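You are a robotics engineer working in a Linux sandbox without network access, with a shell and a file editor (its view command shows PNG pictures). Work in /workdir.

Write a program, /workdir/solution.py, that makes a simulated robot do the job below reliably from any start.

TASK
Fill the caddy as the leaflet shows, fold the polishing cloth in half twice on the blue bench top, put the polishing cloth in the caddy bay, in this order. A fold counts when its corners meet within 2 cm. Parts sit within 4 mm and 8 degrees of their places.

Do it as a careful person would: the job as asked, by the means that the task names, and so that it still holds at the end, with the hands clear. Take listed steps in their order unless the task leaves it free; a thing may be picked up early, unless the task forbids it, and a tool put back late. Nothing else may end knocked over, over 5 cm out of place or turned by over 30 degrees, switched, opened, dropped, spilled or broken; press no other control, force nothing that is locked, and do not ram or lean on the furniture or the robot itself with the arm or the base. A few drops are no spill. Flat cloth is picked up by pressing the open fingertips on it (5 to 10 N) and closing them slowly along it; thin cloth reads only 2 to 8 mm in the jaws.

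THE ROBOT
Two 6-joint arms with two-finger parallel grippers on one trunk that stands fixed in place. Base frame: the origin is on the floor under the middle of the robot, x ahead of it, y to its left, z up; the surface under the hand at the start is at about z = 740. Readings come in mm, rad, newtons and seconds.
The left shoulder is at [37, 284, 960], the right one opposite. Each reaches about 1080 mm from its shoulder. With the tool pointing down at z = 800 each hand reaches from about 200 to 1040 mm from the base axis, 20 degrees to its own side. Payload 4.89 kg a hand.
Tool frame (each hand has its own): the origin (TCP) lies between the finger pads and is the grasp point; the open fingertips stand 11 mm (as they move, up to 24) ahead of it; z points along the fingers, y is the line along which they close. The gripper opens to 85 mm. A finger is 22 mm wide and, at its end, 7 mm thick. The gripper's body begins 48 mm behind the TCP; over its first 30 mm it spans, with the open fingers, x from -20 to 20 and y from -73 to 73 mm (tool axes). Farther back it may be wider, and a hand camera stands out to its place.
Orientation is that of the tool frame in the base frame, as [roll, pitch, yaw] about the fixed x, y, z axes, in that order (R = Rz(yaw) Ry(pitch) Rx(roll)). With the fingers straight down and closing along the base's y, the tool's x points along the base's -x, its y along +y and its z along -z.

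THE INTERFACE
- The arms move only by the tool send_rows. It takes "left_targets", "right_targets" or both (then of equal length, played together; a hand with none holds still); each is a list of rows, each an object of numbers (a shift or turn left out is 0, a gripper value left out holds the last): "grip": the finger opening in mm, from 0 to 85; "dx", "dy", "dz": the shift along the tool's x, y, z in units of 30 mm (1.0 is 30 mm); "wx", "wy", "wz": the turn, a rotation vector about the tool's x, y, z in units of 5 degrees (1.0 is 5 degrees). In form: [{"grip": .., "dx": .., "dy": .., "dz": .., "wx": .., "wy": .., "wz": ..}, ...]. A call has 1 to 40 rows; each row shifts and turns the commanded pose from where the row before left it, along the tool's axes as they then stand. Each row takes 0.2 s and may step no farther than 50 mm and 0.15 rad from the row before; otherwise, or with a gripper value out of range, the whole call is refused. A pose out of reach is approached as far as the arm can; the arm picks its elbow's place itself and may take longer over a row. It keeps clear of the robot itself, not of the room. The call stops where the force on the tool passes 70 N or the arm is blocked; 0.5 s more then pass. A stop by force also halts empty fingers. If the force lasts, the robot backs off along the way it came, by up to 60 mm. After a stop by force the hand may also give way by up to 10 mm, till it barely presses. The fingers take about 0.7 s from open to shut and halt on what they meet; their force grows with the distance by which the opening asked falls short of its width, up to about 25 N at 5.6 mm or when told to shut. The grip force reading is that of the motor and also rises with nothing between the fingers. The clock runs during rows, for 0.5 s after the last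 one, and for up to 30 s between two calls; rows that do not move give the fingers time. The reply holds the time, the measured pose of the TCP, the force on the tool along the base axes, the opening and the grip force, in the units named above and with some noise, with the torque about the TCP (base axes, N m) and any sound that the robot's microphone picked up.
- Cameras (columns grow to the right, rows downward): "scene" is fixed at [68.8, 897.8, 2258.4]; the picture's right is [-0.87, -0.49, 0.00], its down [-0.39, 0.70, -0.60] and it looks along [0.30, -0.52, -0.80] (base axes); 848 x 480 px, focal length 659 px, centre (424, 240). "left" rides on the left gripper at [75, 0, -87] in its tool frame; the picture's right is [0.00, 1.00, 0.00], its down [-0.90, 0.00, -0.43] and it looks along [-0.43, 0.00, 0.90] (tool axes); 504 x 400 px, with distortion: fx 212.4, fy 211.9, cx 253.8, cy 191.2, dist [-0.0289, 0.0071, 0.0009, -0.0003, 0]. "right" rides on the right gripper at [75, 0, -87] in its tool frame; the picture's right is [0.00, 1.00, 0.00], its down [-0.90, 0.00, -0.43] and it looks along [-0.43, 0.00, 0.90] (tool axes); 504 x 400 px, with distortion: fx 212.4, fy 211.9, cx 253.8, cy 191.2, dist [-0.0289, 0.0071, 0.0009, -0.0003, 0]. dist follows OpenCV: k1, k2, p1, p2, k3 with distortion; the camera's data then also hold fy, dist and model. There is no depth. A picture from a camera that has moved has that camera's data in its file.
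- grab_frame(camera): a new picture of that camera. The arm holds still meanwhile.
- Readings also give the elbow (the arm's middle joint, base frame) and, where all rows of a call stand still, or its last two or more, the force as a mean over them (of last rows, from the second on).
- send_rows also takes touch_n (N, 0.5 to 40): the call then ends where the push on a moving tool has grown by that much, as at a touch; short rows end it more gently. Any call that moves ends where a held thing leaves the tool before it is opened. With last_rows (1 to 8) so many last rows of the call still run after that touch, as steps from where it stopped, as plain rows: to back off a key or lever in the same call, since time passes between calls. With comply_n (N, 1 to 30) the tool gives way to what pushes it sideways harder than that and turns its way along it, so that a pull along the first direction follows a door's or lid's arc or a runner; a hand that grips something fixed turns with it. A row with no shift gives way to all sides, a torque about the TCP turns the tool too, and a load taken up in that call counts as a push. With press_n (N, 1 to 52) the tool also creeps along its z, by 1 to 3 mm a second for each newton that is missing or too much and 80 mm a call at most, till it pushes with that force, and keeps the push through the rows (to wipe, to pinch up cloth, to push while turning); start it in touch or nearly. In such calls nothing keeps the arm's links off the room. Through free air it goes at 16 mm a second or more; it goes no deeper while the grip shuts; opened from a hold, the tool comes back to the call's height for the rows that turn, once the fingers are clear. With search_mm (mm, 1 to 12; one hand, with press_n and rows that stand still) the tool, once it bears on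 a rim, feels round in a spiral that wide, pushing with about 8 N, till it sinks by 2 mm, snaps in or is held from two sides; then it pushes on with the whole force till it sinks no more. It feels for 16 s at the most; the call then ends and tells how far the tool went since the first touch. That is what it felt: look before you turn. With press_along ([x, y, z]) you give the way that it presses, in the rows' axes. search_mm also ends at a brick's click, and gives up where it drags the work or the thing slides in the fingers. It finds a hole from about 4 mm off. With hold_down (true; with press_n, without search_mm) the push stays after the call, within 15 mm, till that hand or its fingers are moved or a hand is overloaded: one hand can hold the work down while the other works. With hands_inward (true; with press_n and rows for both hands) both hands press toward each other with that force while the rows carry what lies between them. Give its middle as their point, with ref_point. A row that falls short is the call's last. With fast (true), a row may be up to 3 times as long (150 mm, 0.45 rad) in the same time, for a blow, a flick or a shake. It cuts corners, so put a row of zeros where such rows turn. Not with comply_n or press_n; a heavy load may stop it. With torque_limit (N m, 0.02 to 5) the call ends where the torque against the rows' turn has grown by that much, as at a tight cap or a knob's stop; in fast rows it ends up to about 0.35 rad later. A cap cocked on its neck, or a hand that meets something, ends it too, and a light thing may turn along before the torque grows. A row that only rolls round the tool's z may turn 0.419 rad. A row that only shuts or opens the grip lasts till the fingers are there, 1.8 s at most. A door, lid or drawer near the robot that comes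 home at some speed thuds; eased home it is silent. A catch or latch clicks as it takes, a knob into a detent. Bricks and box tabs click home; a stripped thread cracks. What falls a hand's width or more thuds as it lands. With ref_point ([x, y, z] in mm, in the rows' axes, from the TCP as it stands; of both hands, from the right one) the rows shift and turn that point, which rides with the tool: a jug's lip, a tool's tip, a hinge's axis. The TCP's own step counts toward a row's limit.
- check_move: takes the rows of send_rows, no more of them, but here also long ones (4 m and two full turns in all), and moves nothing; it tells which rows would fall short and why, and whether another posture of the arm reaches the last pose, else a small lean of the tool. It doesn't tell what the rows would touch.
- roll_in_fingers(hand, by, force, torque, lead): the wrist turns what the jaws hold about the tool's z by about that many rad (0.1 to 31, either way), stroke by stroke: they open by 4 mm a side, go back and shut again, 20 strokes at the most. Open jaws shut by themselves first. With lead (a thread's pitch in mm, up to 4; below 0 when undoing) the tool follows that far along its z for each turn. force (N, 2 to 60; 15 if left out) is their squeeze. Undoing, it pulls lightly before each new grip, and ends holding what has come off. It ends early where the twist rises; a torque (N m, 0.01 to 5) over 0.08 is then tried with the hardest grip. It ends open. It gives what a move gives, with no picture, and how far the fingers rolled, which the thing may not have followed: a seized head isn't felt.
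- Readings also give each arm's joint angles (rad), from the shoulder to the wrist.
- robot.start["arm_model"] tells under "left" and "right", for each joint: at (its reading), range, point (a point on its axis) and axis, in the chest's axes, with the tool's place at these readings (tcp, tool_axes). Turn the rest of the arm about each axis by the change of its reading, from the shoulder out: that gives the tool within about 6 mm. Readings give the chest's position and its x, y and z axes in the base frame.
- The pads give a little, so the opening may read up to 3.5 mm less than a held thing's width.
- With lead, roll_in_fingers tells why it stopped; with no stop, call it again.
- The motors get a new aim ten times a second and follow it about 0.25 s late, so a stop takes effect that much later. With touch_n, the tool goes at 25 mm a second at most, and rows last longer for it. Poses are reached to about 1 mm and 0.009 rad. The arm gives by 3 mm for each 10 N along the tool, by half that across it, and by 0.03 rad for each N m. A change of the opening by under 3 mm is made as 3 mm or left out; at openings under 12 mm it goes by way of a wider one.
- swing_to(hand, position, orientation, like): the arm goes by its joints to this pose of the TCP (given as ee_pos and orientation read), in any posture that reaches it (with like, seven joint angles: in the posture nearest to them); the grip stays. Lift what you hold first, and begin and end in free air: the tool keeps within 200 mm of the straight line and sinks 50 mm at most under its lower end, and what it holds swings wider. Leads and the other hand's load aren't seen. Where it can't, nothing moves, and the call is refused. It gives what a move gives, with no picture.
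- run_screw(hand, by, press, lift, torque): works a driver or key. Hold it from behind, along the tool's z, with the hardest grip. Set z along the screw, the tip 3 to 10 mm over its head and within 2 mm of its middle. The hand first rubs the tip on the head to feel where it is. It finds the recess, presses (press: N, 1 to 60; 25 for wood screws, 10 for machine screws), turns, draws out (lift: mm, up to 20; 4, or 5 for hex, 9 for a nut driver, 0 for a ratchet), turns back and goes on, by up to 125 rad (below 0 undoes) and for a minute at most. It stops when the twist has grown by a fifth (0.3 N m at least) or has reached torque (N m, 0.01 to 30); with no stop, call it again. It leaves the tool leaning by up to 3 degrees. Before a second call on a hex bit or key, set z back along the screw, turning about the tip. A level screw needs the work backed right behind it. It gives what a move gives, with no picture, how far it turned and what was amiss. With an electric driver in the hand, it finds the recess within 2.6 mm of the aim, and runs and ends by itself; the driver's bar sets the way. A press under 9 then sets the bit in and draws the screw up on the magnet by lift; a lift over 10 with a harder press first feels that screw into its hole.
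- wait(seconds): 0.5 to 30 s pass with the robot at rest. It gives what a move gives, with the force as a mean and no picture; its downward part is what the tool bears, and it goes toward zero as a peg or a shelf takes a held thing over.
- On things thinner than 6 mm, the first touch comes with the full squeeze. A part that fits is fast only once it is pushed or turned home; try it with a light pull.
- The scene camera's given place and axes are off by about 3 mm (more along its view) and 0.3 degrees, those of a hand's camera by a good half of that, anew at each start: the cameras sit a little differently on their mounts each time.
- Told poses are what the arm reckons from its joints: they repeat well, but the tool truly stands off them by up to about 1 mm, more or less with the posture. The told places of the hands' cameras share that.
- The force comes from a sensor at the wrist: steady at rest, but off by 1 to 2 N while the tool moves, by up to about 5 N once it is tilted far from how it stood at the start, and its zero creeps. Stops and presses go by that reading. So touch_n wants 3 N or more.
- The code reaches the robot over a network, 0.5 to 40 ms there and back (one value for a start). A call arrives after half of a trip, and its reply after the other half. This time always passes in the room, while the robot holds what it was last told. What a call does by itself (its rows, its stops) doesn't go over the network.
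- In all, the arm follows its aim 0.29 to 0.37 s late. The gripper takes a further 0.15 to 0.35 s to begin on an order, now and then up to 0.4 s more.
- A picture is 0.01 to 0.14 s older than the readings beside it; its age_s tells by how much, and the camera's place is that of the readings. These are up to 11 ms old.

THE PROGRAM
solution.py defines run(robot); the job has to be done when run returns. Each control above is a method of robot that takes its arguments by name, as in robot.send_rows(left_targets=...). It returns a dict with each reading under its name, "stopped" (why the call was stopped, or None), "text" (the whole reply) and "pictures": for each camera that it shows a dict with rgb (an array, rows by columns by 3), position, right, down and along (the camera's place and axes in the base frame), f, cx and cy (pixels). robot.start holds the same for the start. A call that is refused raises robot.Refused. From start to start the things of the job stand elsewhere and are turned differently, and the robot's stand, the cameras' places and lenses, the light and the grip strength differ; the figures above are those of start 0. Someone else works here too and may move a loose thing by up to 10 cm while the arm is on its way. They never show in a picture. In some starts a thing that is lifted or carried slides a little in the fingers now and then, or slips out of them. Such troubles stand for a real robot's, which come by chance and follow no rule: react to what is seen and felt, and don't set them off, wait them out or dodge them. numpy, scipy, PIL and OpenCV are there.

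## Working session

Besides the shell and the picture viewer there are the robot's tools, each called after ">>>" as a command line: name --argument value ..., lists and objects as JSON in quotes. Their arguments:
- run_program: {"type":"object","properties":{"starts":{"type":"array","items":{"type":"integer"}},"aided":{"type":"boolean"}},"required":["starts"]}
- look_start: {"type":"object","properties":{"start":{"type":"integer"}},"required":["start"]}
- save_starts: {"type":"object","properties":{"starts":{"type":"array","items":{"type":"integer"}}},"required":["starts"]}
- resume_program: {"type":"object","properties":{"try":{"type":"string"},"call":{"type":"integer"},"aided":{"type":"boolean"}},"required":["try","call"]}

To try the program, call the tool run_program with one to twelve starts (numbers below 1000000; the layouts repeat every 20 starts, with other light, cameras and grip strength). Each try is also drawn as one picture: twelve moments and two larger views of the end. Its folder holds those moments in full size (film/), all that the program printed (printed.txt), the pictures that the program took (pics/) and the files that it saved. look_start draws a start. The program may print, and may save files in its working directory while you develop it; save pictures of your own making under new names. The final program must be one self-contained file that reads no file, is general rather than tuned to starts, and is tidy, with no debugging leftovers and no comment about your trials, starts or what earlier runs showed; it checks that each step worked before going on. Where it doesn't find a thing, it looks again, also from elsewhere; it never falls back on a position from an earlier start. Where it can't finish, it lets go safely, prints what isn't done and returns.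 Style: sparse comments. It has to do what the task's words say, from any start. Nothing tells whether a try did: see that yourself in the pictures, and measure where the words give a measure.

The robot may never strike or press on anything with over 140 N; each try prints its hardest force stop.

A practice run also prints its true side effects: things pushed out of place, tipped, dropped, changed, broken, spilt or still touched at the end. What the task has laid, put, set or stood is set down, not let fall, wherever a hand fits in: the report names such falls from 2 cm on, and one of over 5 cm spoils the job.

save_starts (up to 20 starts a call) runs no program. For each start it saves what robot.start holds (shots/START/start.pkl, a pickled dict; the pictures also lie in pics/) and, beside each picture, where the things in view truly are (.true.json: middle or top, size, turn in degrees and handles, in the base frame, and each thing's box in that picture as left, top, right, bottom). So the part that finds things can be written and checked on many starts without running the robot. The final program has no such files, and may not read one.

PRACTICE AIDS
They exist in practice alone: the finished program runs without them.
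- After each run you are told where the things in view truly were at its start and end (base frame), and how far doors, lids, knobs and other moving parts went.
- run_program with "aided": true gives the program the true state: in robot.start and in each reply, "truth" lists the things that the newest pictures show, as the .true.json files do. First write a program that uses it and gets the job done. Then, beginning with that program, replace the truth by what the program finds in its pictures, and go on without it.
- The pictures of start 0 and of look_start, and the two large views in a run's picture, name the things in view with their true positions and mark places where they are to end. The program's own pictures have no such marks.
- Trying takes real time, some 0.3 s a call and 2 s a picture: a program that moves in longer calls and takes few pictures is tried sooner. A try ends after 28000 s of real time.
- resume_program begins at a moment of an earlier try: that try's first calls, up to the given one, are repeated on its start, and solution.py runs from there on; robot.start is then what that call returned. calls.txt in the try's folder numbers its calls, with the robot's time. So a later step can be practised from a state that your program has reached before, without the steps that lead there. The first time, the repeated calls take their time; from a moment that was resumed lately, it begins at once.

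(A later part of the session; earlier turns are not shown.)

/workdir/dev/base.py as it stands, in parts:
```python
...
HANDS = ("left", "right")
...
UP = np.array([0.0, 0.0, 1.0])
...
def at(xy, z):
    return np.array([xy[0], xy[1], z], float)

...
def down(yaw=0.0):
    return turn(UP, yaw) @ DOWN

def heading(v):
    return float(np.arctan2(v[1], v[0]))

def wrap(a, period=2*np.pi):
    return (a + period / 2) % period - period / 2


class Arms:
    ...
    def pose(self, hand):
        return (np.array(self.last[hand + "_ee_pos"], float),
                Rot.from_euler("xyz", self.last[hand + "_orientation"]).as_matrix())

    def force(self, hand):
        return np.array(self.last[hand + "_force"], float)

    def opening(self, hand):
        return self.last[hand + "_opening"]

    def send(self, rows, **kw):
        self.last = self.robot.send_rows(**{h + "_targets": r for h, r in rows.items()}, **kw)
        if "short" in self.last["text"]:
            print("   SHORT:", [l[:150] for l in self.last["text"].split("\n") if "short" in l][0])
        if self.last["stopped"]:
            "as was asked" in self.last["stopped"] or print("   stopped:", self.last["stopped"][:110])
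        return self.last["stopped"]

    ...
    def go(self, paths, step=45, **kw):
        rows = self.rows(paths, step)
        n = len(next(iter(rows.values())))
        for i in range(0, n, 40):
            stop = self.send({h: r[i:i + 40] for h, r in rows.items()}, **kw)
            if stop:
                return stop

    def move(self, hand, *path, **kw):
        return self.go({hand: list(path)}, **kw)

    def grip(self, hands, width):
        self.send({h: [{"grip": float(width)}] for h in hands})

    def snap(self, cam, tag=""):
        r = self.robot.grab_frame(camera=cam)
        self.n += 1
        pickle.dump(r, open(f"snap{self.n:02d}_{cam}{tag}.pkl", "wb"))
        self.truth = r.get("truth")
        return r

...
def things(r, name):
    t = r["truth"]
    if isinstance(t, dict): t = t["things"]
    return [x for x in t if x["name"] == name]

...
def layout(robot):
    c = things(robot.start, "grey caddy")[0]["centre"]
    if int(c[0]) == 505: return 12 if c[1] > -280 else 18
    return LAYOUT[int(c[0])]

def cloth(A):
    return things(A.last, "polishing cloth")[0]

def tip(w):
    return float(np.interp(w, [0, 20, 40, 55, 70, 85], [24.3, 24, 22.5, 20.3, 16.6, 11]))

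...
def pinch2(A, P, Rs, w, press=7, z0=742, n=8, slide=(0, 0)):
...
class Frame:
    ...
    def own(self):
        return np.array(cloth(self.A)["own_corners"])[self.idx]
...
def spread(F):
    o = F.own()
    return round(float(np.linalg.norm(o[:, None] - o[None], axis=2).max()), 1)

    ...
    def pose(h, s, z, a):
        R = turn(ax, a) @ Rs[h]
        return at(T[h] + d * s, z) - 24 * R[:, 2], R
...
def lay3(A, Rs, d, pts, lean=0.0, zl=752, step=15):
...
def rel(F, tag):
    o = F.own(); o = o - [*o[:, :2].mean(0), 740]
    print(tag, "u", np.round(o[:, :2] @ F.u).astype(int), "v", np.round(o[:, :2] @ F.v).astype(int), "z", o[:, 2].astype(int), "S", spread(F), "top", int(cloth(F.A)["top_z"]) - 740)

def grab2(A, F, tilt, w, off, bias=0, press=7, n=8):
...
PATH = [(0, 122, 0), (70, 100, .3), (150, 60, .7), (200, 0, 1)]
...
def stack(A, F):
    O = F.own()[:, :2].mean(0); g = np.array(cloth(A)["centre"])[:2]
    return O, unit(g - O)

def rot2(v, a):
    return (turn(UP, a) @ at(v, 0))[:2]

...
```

View /workdir/v/s.png

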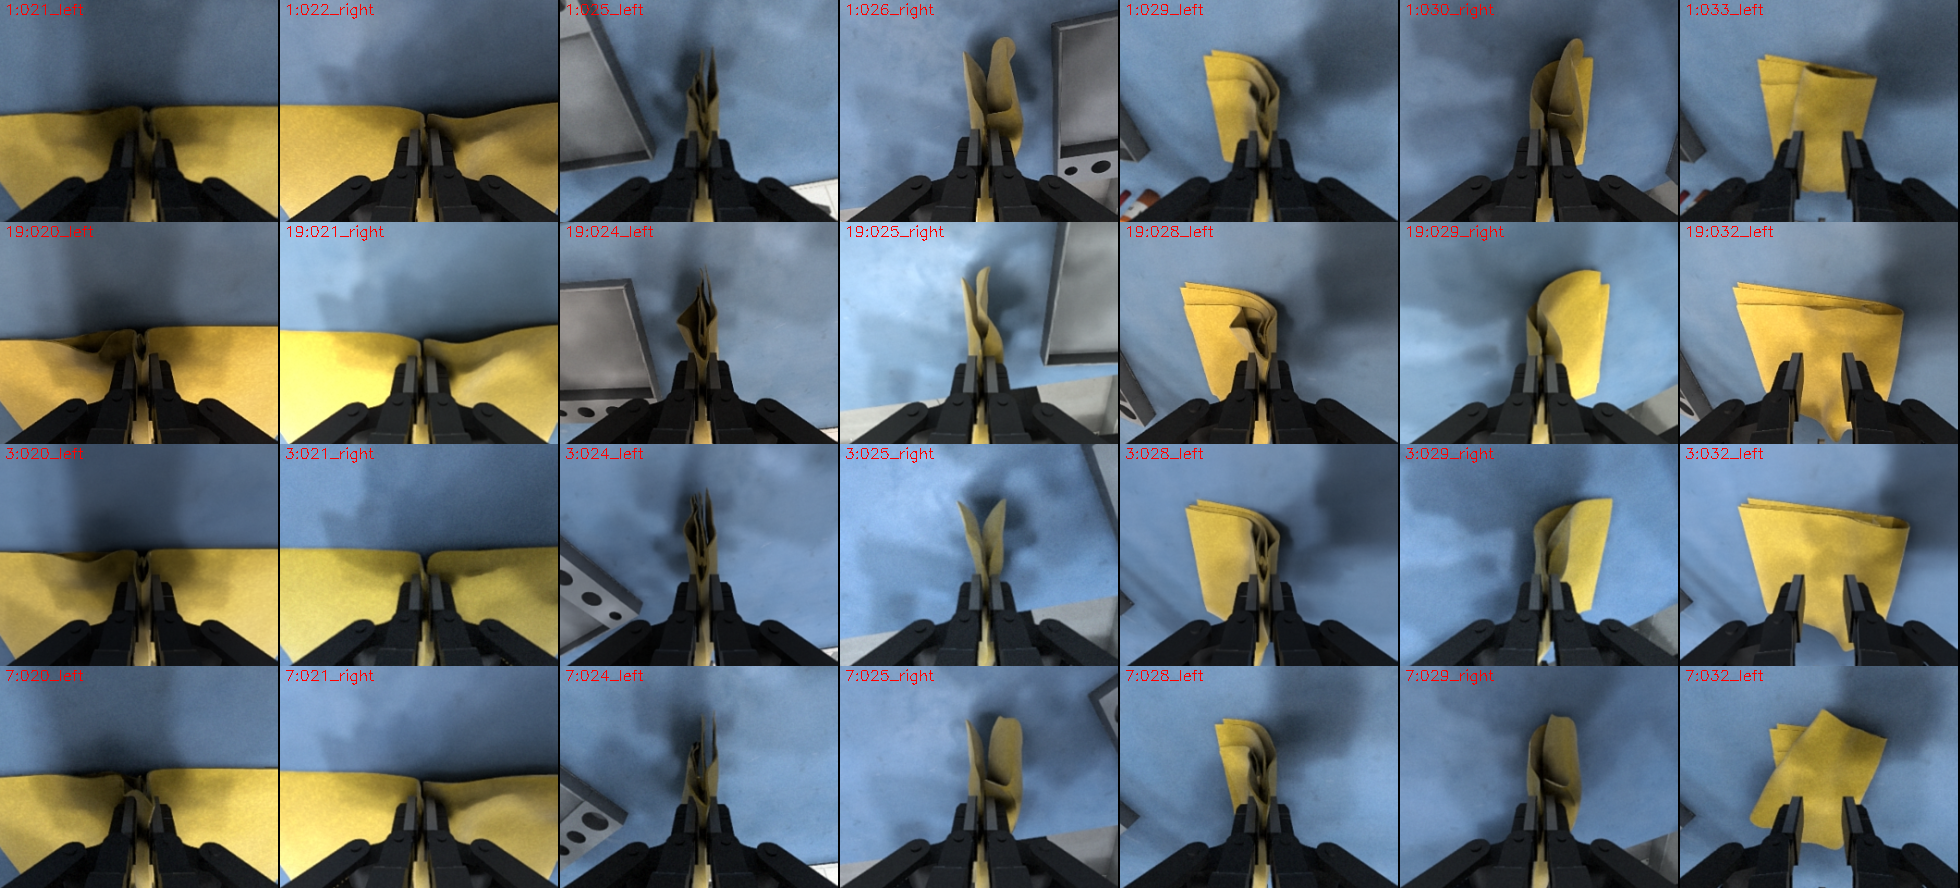

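```bash
cd /workdir
cat >> dev/base.py <<'EOF'
def press_down(A, P, Rs, w, z0, press=5, hold=2):
    A.go({h: [(at(P[h], z0 + tip(w) + 25), Rs[h], w), (at(P[h], z0 + tip(w) + 4), Rs[h], w)] for h in P})
    A.send({h: [{}] * hold for h in P}, press_n=press)

def fold1(A, F, to, w=50, bias=-2, inset=20, stretch=0, tap=False, lean=0.5):
    u, v = F.u, F.v
    NL, NR, FL, FR = F.c
    yaw = heading(u); S = {"left": 1, "right": -1}
    Rs = {"left": down(yaw - np.pi / 2), "right": down(yaw + np.pi / 2)}
    P = {"left": (NL + FL) / 2 - inset * v + bias * u, "right": (NR + FR) / 2 + inset * v + bias * u}
    pinch2(A, P, Rs, w)
    A.go({h: [(at(P[h], 800), Rs[h]), (at(P[h], 925), Rs[h]), (at(P[h] + to - F.m - 95 * u + S[h] * v * stretch / 2, 925), Rs[h])] for h in HANDS}, step=15)
    print("tension", [round(float(A.force(h)[:2] @ v), 1) for h in HANDS], [A.opening(h) for h in HANDS])
    E = lay3(A, Rs, u, [(0, 135, 0), (60, 115, .3), (130, 60, .7), (175, 0, 1)], lean, zl=749)
    A.grip(HANDS, 20)
    A.go({h: [(E[h][0] - 35 * E[h][1][:, 2], E[h][1]), (E[h][0] + 70 * UP, Rs[h])] for h in HANDS}, step=20)
    rel(F, "fold1")
    if tap:
        c = F.own()[:, :2].mean(0) + 148 * u
        for d in (135, 95):
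            press_down(A, {h: c + S[h] * d * v for h in HANDS}, Rs, 0, 745)
            A.go({h: [(A.pose(h)[0] + 30 * UP, Rs[h])] for h in HANDS})
        rel(F, "tapped")

def fold2(A, F, w=74, bias=-4, tilt=8, off=54, press=7):
    P, Rs, u, v, c = grab2(A, F, tilt, w, off, bias, press)
    A.go({h: [(at(P[h] - 130 * v, 915), Rs[h])] for h in HANDS}, step=20)
    E = lay3(A, Rs, v, PATH, 0.35)
    A.grip(HANDS, 25)
    A.go({h: [(E[h][0] - 40 * E[h][1][:, 2], E[h][1]), (E[h][0] + 110 * UP, Rs[h])] for h in HANDS}, step=15)
    A.move("right", (at(c - 250 * v, 950), down(1.5), 85))
    rel(F, "fold2")

EOF
cat > dev/exp10.py <<'EOF'
def run(robot):
    A = Arms(robot); F = Frame(A)
    V = {6: 0, 17: 1, 8: 2, 9: 3, 11: 4, 14: 5}[layout(robot)]
    xe = things(A.last, "blue bench top")[0]["top"][0] - 340
    fold1(A, F, np.array([xe + 150, F.m[1]]), stretch=[0, 5, 0, 5, 5, 0][V], tap=True, w=[50, 50, 62, 62, 42, 50][V])
    fold2(A, F)
    da, depth, side, w, L = [(0, 62, 0, 80, 125), (45, 55, -45, 80, 68), (-45, 55, 45, 80, 68), (0, 72, 0, 85, 112), (45, 55, -70, 80, 68), (-45, 55, 70, 80, 68)][V]
    print("variant", da, depth, side, w)
    h = "left"
    for trial in range(2):
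        O, e = stack(A, F)
        d = rot2(e, np.radians(da)); g = O + depth * d + side * rot2(d, np.pi / 2)
        R = down(wrap(heading(d) + np.pi / 2 + 0.3, np.pi) - 0.3)
        pinch2(A, {h: g}, {h: R}, w, z0=752, press=8)
        A.snap(h)
        A.move(h, (at(g, 800), R), (at(g + L * d, 810 + L), R), step=15)
        print("hang", A.opening(h), end=" "); rel(F, ""); A.snap(h)
        E = lay3(A, {h: R}, -d, [(0, L, 0), (0.3 * L, 0.85 * L, 0), (0.75 * L, 0.5 * L, 0), (L + 15, 16, 0), (L + 3, 0, 0)], 0)[h]
        A.send({h: [{}] + [{"grip": float(x)} for x in np.linspace(20, w, 6)] + [{}]}, press_n=3)
        A.move(h, (at(E[0], 880), R, 85), (at(np.array(cloth(A)["centre"]), 880), down(0), 85)); A.snap(h)
        rel(F, "carried")
        if spread(F) > 35: break
EOF
cat dev/base.py dev/exp10.py > solution.py
```

```text
(no output)
```

>>> run_program --starts '[6,17,8,9,11,14]' --aided true

```text
start 6: the program ran to its end; ended at 128 s after 45 calls; force stops 0; side effects: none; picture: runs/011_start6/film.png
truly, at the start (base frame, mm): grey caddy middle [447.0, -310.0, 755.0], turned -89.0 degrees; polish bottle middle [712.0, -260.0, 789.0], turned 13.0 degrees; felt dauber middle [549.0, 336.0, 772.0], turned 166.0 degrees; felt dauber middle [614.0, 239.0, 772.0], turned -87.0 degrees; hole gauge middle [621.0, -276.0, 771.0], turned -91.0 degrees; polishing cloth middle [553.0, 57.0, 741.0], its own corners [[442.0, 253.0, 741.0], [360.0, -55.0, 741.0], [664.0, -133.0, 741.0], [746.0, 168.0, 742.0]], 99% lying open; blue bench top top [620.0, 0.0, 740.0], turned 90.0 degrees; caddy bay top [414.0, -311.0, 744.0], turned 91.0 degrees; leaflet middle [851.0, 86.0, 873.0], turned -89.0 degrees
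truly, at the end (base frame, mm): grey caddy middle [447.0, -310.0, 755.0], turned -89.0 degrees; polish bottle middle [712.0, -260.0, 789.0], turned 13.0 degrees; felt dauber middle [549.0, 336.0, 772.0], turned 166.0 degrees; felt dauber middle [614.0, 239.0, 772.0], turned -87.0 degrees; hole gauge middle [621.0, -276.0, 771.0], turned -91.0 degrees; polishing cloth middle [396.0, 49.0, 753.0], its own corners [[349.0, 51.0, 741.0], [352.0, 26.0, 745.0], [356.0, 32.0, 744.0], [358.0, 34.0, 742.0]], 20% lying open; blue bench top top [620.0, 0.0, 740.0], turned 90.0 degrees; caddy bay top [414.0, -311.0, 744.0], turned 91.0 degrees
pinch [762.7, 762.5] [2.4, 2.4]
tension [0.4, 0.4] [2.4, 2.4]
fold1 u [-1 -1  1  1] v [ 160 -159  158 -159] z [3 3 1 1] S 319.2 top 7
tapped u [-1 -1  1  1] v [ 160 -159  158 -159] z [3 3 1 1] S 319.2 top 7
pinch [758.5, 757.8] [4.5, 3.5]
fold2 u [-4  1  1  1] v [ 7 -4  1 -3] z [1 5 1 3] S 12.8 top 31
variant 0 62 0 80
pinch [757.4] [6.6]
hang 6.3  u [-6  3  3  1] v [10 -8 -1 -2] z [138 150 145 151] S 23.7 top 211
carried u [-13   5   4   4] v [ 8 -7  1 -2] z [1 6 2 4] S 24.1 top 34
pinch [757.4] [6.6]
hang 6.6  u [-6  2  3  1] v [ 13 -10   0  -3] z [135 151 146 150] S 28.9 top 213
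carried u [-9  1  5  3] v [ 13 -10  -1  -3] z [1 5 2 4] S 25.5 top 43

start 17: the program ran to its end; ended at 84 s after 35 calls; force stops 0; side effects: none; picture: runs/011_start17/film.png
truly, at the start (base frame, mm): grey caddy middle [449.0, -342.0, 755.0], turned -79.0 degrees; polish bottle middle [678.0, -411.0, 789.0], turned -29.0 degrees; felt dauber middle [630.0, 234.0, 772.0], turned 22.0 degrees; felt dauber middle [702.0, 299.0, 772.0], turned -156.0 degrees; hole gauge middle [697.0, -191.0, 771.0], turned -159.0 degrees; polishing cloth middle [525.0, -1.0, 741.0], its own corners [[403.0, 188.0, 741.0], [338.0, -123.0, 741.0], [646.0, -185.0, 741.0], [712.0, 121.0, 742.0]], 99% lying open; blue bench top top [620.0, -50.0, 740.0], turned 90.0 degrees; caddy bay top [417.0, -348.0, 744.0], turned 101.0 degrees; leaflet middle [844.0, -66.0, 873.0], turned -93.0 degrees
truly, at the end (base frame, mm): grey caddy middle [449.0, -342.0, 755.0], turned -79.0 degrees; polish bottle middle [678.0, -411.0, 789.0], turned -29.0 degrees; felt dauber middle [630.0, 234.0, 772.0], turned 22.0 degrees; felt dauber middle [702.0, 299.0, 772.0], turned -156.0 degrees; hole gauge middle [697.0, -191.0, 771.0], turned -159.0 degrees; polishing cloth middle [444.0, 13.0, 754.0], its own corners [[360.0, 27.0, 743.0], [384.0, -44.0, 741.0], [382.0, 3.0, 741.0], [361.0, 24.0, 741.0]], 20% lying open; blue bench top top [620.0, -50.0, 740.0], turned 90.0 degrees; caddy bay top [417.0, -348.0, 744.0], turned 101.0 degrees; leaflet middle [844.0, -66.0, 873.0], turned -93.0 degrees
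pinch [763.5, 762.0] [2.4, 2.4]
tension [0.4, -0.3] [2.4, 2.4]
fold1 u [-2 -1 -1  4] v [ 161 -157  157 -161] z [3 2 1 1] S 321.7 top 16
tapped u [-1 -2  0  3] v [ 161 -157  157 -160] z [3 2 1 1] S 321.0 top 15
pinch [759.7, 757.5] [7.1, 4.1]
fold2 u [-18  15 -14  17] v [ 4 -1 -2 -2] z [1 6 3 4] S 35.6 top 36
variant 45 55 -45 80
pinch [757.9] [8.2]
hang 7.5  u [-17  26 -13   5] v [  5 -13   2   6] z [65 92 64 77] S 53.9 top 139
carried u [-17  22 -15  10] v [ 22 -43  19   3] z [3 1 1 1] S 75.0 top 44

start 8: the program ran to its end; ended at 94 s after 35 calls; force stops 0; side effects: none; picture: runs/011_start8/film.png
truly, at the start (base frame, mm): grey caddy middle [576.0, -442.0, 755.0], turned -69.0 degrees; polish bottle middle [716.0, -252.0, 789.0], turned 86.0 degrees; felt dauber middle [700.0, 315.0, 772.0], turned -60.0 degrees; felt dauber middle [559.0, 281.0, 772.0], turned 124.0 degrees; hole gauge middle [565.0, -236.0, 771.0], turned -13.0 degrees; polishing cloth middle [545.0, 56.0, 741.0], its own corners [[452.0, 261.0, 741.0], [343.0, -38.0, 741.0], [638.0, -144.0, 741.0], [748.0, 149.0, 742.0]], 99% lying open; blue bench top top [670.0, 0.0, 740.0], turned 90.0 degrees; caddy bay top [545.0, -454.0, 744.0], turned 111.0 degrees; leaflet middle [898.0, 59.0, 873.0], turned -88.0 degrees
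truly, at the end (base frame, mm): grey caddy middle [576.0, -442.0, 755.0], turned -69.0 degrees; polish bottle middle [716.0, -252.0, 789.0], turned 86.0 degrees; felt dauber middle [700.0, 315.0, 772.0], turned -60.0 degrees; felt dauber middle [559.0, 281.0, 772.0], turned 124.0 degrees; hole gauge middle [565.0, -236.0, 771.0], turned -13.0 degrees; polishing cloth middle [492.0, 67.0, 753.0], its own corners [[465.0, 13.0, 741.0], [420.0, 22.0, 741.0], [460.0, 18.0, 741.0], [447.0, 5.0, 741.0]], 18% lying open; blue bench top top [670.0, 0.0, 740.0], turned 90.0 degrees; caddy bay top [545.0, -454.0, 744.0], turned 111.0 degrees; leaflet middle [898.0, 59.0, 873.0], turned -88.0 degrees
pinch [759.5, 760.0] [3.5, 2.4]
tension [0.0, 0.0] [3.5, 2.4]
fold1 u [  5   5  14 -24] v [ 153 -167  165 -151] z [3 1 1 1] S 331.7 top 28
tapped u [  5   5  13 -23] v [ 153 -166  164 -151] z [3 1 1 1] S 330.4 top 27
pinch [758.3, 758.8] [4.3, 3.5]
fold2 u [ -4   8  11 -14] v [ 15  -4 -15   4] z [1 5 4 1] S 33.4 top 36
variant -45 55 45 80
pinch [756.7] [5.1]
hang 5.1  u [ 1 -6  4  1] v [ 10   0 -12   2] z [ 64 101  83  68] S 39.0 top 141
carried u [ 16 -29   2  10] v [ 4 -3 -9  7] z [1 1 1 1] S 45.9 top 41

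start 9: the program ran to its end; ended at 86 s after 35 calls; force stops 0; side effects: none; picture: runs/011_start9/film.png
truly, at the start (base frame, mm): grey caddy middle [482.0, -293.0, 755.0], turned -84.0 degrees; polish bottle middle [691.0, -334.0, 789.0], turned 14.0 degrees; felt dauber middle [458.0, 276.0, 772.0], turned -20.0 degrees; felt dauber middle [711.0, 218.0, 772.0], turned 33.0 degrees; hole gauge middle [718.0, -420.0, 771.0], turned 155.0 degrees; polishing cloth middle [602.0, 13.0, 741.0], its own corners [[479.0, 201.0, 741.0], [417.0, -110.0, 741.0], [724.0, -170.0, 741.0], [790.0, 135.0, 742.0]], 99% lying open; blue bench top top [670.0, -50.0, 740.0], turned 90.0 degrees; caddy bay top [450.0, -296.0, 744.0], turned 96.0 degrees; leaflet middle [874.0, -103.0, 873.0], turned -88.0 degrees
truly, at the end (base frame, mm): grey caddy middle [482.0, -293.0, 755.0], turned -84.0 degrees; polish bottle middle [691.0, -334.0, 789.0], turned 14.0 degrees; felt dauber middle [458.0, 276.0, 772.0], turned -20.0 degrees; felt dauber middle [711.0, 218.0, 772.0], turned 33.0 degrees; hole gauge middle [718.0, -420.0, 771.0], turned 155.0 degrees; polishing cloth middle [491.0, 21.0, 755.0], its own corners [[471.0, 4.0, 742.0], [435.0, -22.0, 744.0], [431.0, -29.0, 741.0], [446.0, 3.0, 741.0]], 21% lying open; blue bench top top [670.0, -50.0, 740.0], turned 90.0 degrees; caddy bay top [450.0, -296.0, 744.0], turned 96.0 degrees; leaflet middle [865.0, -100.0, 873.0], turned -86.0 degrees
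pinch [760.3, 760.2] [2.4, 3.2]
tension [0.2, 0.6] [2.4, 3.2]
fold1 u [  5   9 -26  12] v [ 166 -153  151 -164] z [1 3 1 1] S 329.3 top 31
tapped u [  5  10 -26  11] v [ 166 -153  151 -164] z [1 3 1 1] S 329.5 top 22
pinch [760.7, 766.2] [10.4, 3.2]
fold2 u [18 -5 -7 -6] v [ 18   3  -7 -14] z [1 5 1 2] S 40.4 top 38
variant 0 72 0 85
pinch [755.9] [8.0]
hang 6.4  u [ 19  -3  -7 -10] v [13 -4 -4 -5] z [137 138 121 128] S 35.0 top 190
carried u [ 22  -8  -3 -11] v [ 20 -13  14 -21] z [2 4 1 1] S 51.9 top 41

start 11: the program ran to its end; ended at 87 s after 35 calls; force stops 0; side effects: none; picture: runs/011_start11/film.png
truly, at the start (base frame, mm): grey caddy middle [559.0, -467.0, 755.0], turned -4.0 degrees; polish bottle middle [749.0, -187.0, 789.0], turned -119.0 degrees; felt dauber middle [635.0, 328.0, 772.0], turned 141.0 degrees; felt dauber middle [672.0, 273.0, 772.0], turned 18.0 degrees; hole gauge middle [571.0, -276.0, 771.0], turned -41.0 degrees; polishing cloth middle [574.0, 20.0, 741.0], its own corners [[467.0, 218.0, 741.0], [379.0, -88.0, 741.0], [681.0, -172.0, 741.0], [769.0, 128.0, 742.0]], 99% lying open; blue bench top top [670.0, -50.0, 740.0], turned 90.0 degrees; caddy bay top [557.0, -500.0, 744.0], turned 176.0 degrees; leaflet middle [909.0, -50.0, 873.0], turned -90.0 degrees
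truly, at the end (base frame, mm): grey caddy middle [559.0, -467.0, 755.0], turned -4.0 degrees; polish bottle middle [749.0, -187.0, 789.0], turned -119.0 degrees; felt dauber middle [635.0, 328.0, 772.0], turned 141.0 degrees; felt dauber middle [672.0, 273.0, 772.0], turned 18.0 degrees; hole gauge middle [571.0, -276.0, 771.0], turned -41.0 degrees; polishing cloth middle [494.0, 9.0, 751.0], its own corners [[399.0, -23.0, 741.0], [435.0, -55.0, 745.0], [423.0, -13.0, 743.0], [465.0, 40.0, 742.0]], 22% lying open; blue bench top top [670.0, -50.0, 740.0], turned 90.0 degrees; leaflet middle [909.0, -50.0, 873.0], turned -90.0 degrees
pinch [764.3, 764.3] [2.4, 5.5]
tension [0.1, 0.2] [2.4, 2.4]
fold1 u [ 0 -2  1  1] v [ 161 -158  158 -160] z [3 2 1 1] S 320.3 top 10
tapped u [ 0 -2  1  1] v [ 161 -158  158 -160] z [3 2 1 1] S 320.3 top 9
pinch [759.0, 758.5] [7.7, 4.1]
fold2 u [-20  10  -8  18] v [ 23 -10   8 -20] z [1 2 2 1] S 57.3 top 21
variant 45 55 -70 80
pinch [757.3] [6.5]
hang 3.6  u [ 14   0  -2 -13] v [-54   4  34  15] z [ 1 92 39 76] S 109.0 top 144
carried u [-27  16  19  -7] v [-19 -39  60  -2] z [1 5 2 3] S 99.7 top 45

start 14: the program ran to its end; ended at 125 s after 45 calls; force stops 0; side effects: none; picture: runs/011_start14/film.png
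truly, at the start (base frame, mm): grey caddy middle [552.0, -279.0, 755.0], turned 4.0 degrees; polish bottle middle [737.0, -206.0, 789.0], turned 61.0 degrees; felt dauber middle [769.0, 299.0, 772.0], turned 84.0 degrees; felt dauber middle [636.0, 317.0, 772.0], turned 51.0 degrees; hole gauge middle [706.0, -339.0, 771.0], turned 4.0 degrees; polishing cloth middle [575.0, 49.0, 741.0], its own corners [[454.0, 238.0, 741.0], [388.0, -73.0, 741.0], [696.0, -135.0, 741.0], [762.0, 170.0, 742.0]], 99% lying open; blue bench top top [670.0, 0.0, 740.0], turned 90.0 degrees; caddy bay top [555.0, -312.0, 744.0], turned -176.0 degrees; leaflet middle [889.0, -26.0, 873.0], turned -87.0 degrees
truly, at the end (base frame, mm): grey caddy middle [552.0, -279.0, 755.0], turned 4.0 degrees; polish bottle middle [737.0, -206.0, 789.0], turned 61.0 degrees; felt dauber middle [769.0, 299.0, 772.0], turned 84.0 degrees; felt dauber middle [636.0, 317.0, 772.0], turned 51.0 degrees; hole gauge middle [706.0, -339.0, 771.0], turned 4.0 degrees; polishing cloth middle [465.0, 73.0, 752.0], its own corners [[417.0, 21.0, 741.0], [406.0, 16.0, 741.0], [410.0, 11.0, 742.0], [415.0, 18.0, 742.0]], 19% lying open; blue bench top top [670.0, 0.0, 740.0], turned 90.0 degrees; caddy bay top [555.0, -312.0, 744.0], turned -176.0 degrees; leaflet middle [889.0, -26.0, 873.0], turned -87.0 degrees
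pinch [762.6, 763.2] [2.4, 5.6]
tension [0.1, 0.4] [2.4, 2.4]
fold1 u [-1 -2  2  0] v [ 160 -159  158 -159] z [3 3 1 1] S 319.1 top 8
tapped u [-1 -2  2  0] v [ 160 -159  158 -159] z [3 3 1 1] S 319.1 top 7
pinch [758.4, 758.8] [7.6, 8.0]
fold2 u [-2  0  3 -1] v [ 5 -2 -1 -3] z [1 6 2 3] S 8.7 top 23
variant -45 55 70 80
pinch [757.7] [7.1]
hang 7.1  u [ 2 -5  4 -1] v [10 -3  0 -6] z [ 90 108 102 106] S 23.3 top 149
carried u [ 2 -7  4  0] v [ 7 -2  0 -6] z [1 2 1 1] S 12.6 top 39
pinch [757.3] [8.0]
hang 7.6  u [ 5 -5  1 -1] v [ 6 -2  2 -6] z [ 99  98 101 103] S 14.0 top 156
carried u [ 4 -6  3 -1] v [ 5 -2  2 -6] z [1 1 2 2] S 12.2 top 48
```

```bash
cd /workdir; CROP=100,50,400,290 python3 dev/sheet.py 011 6 280 '*@:3'
```

```text
18
```

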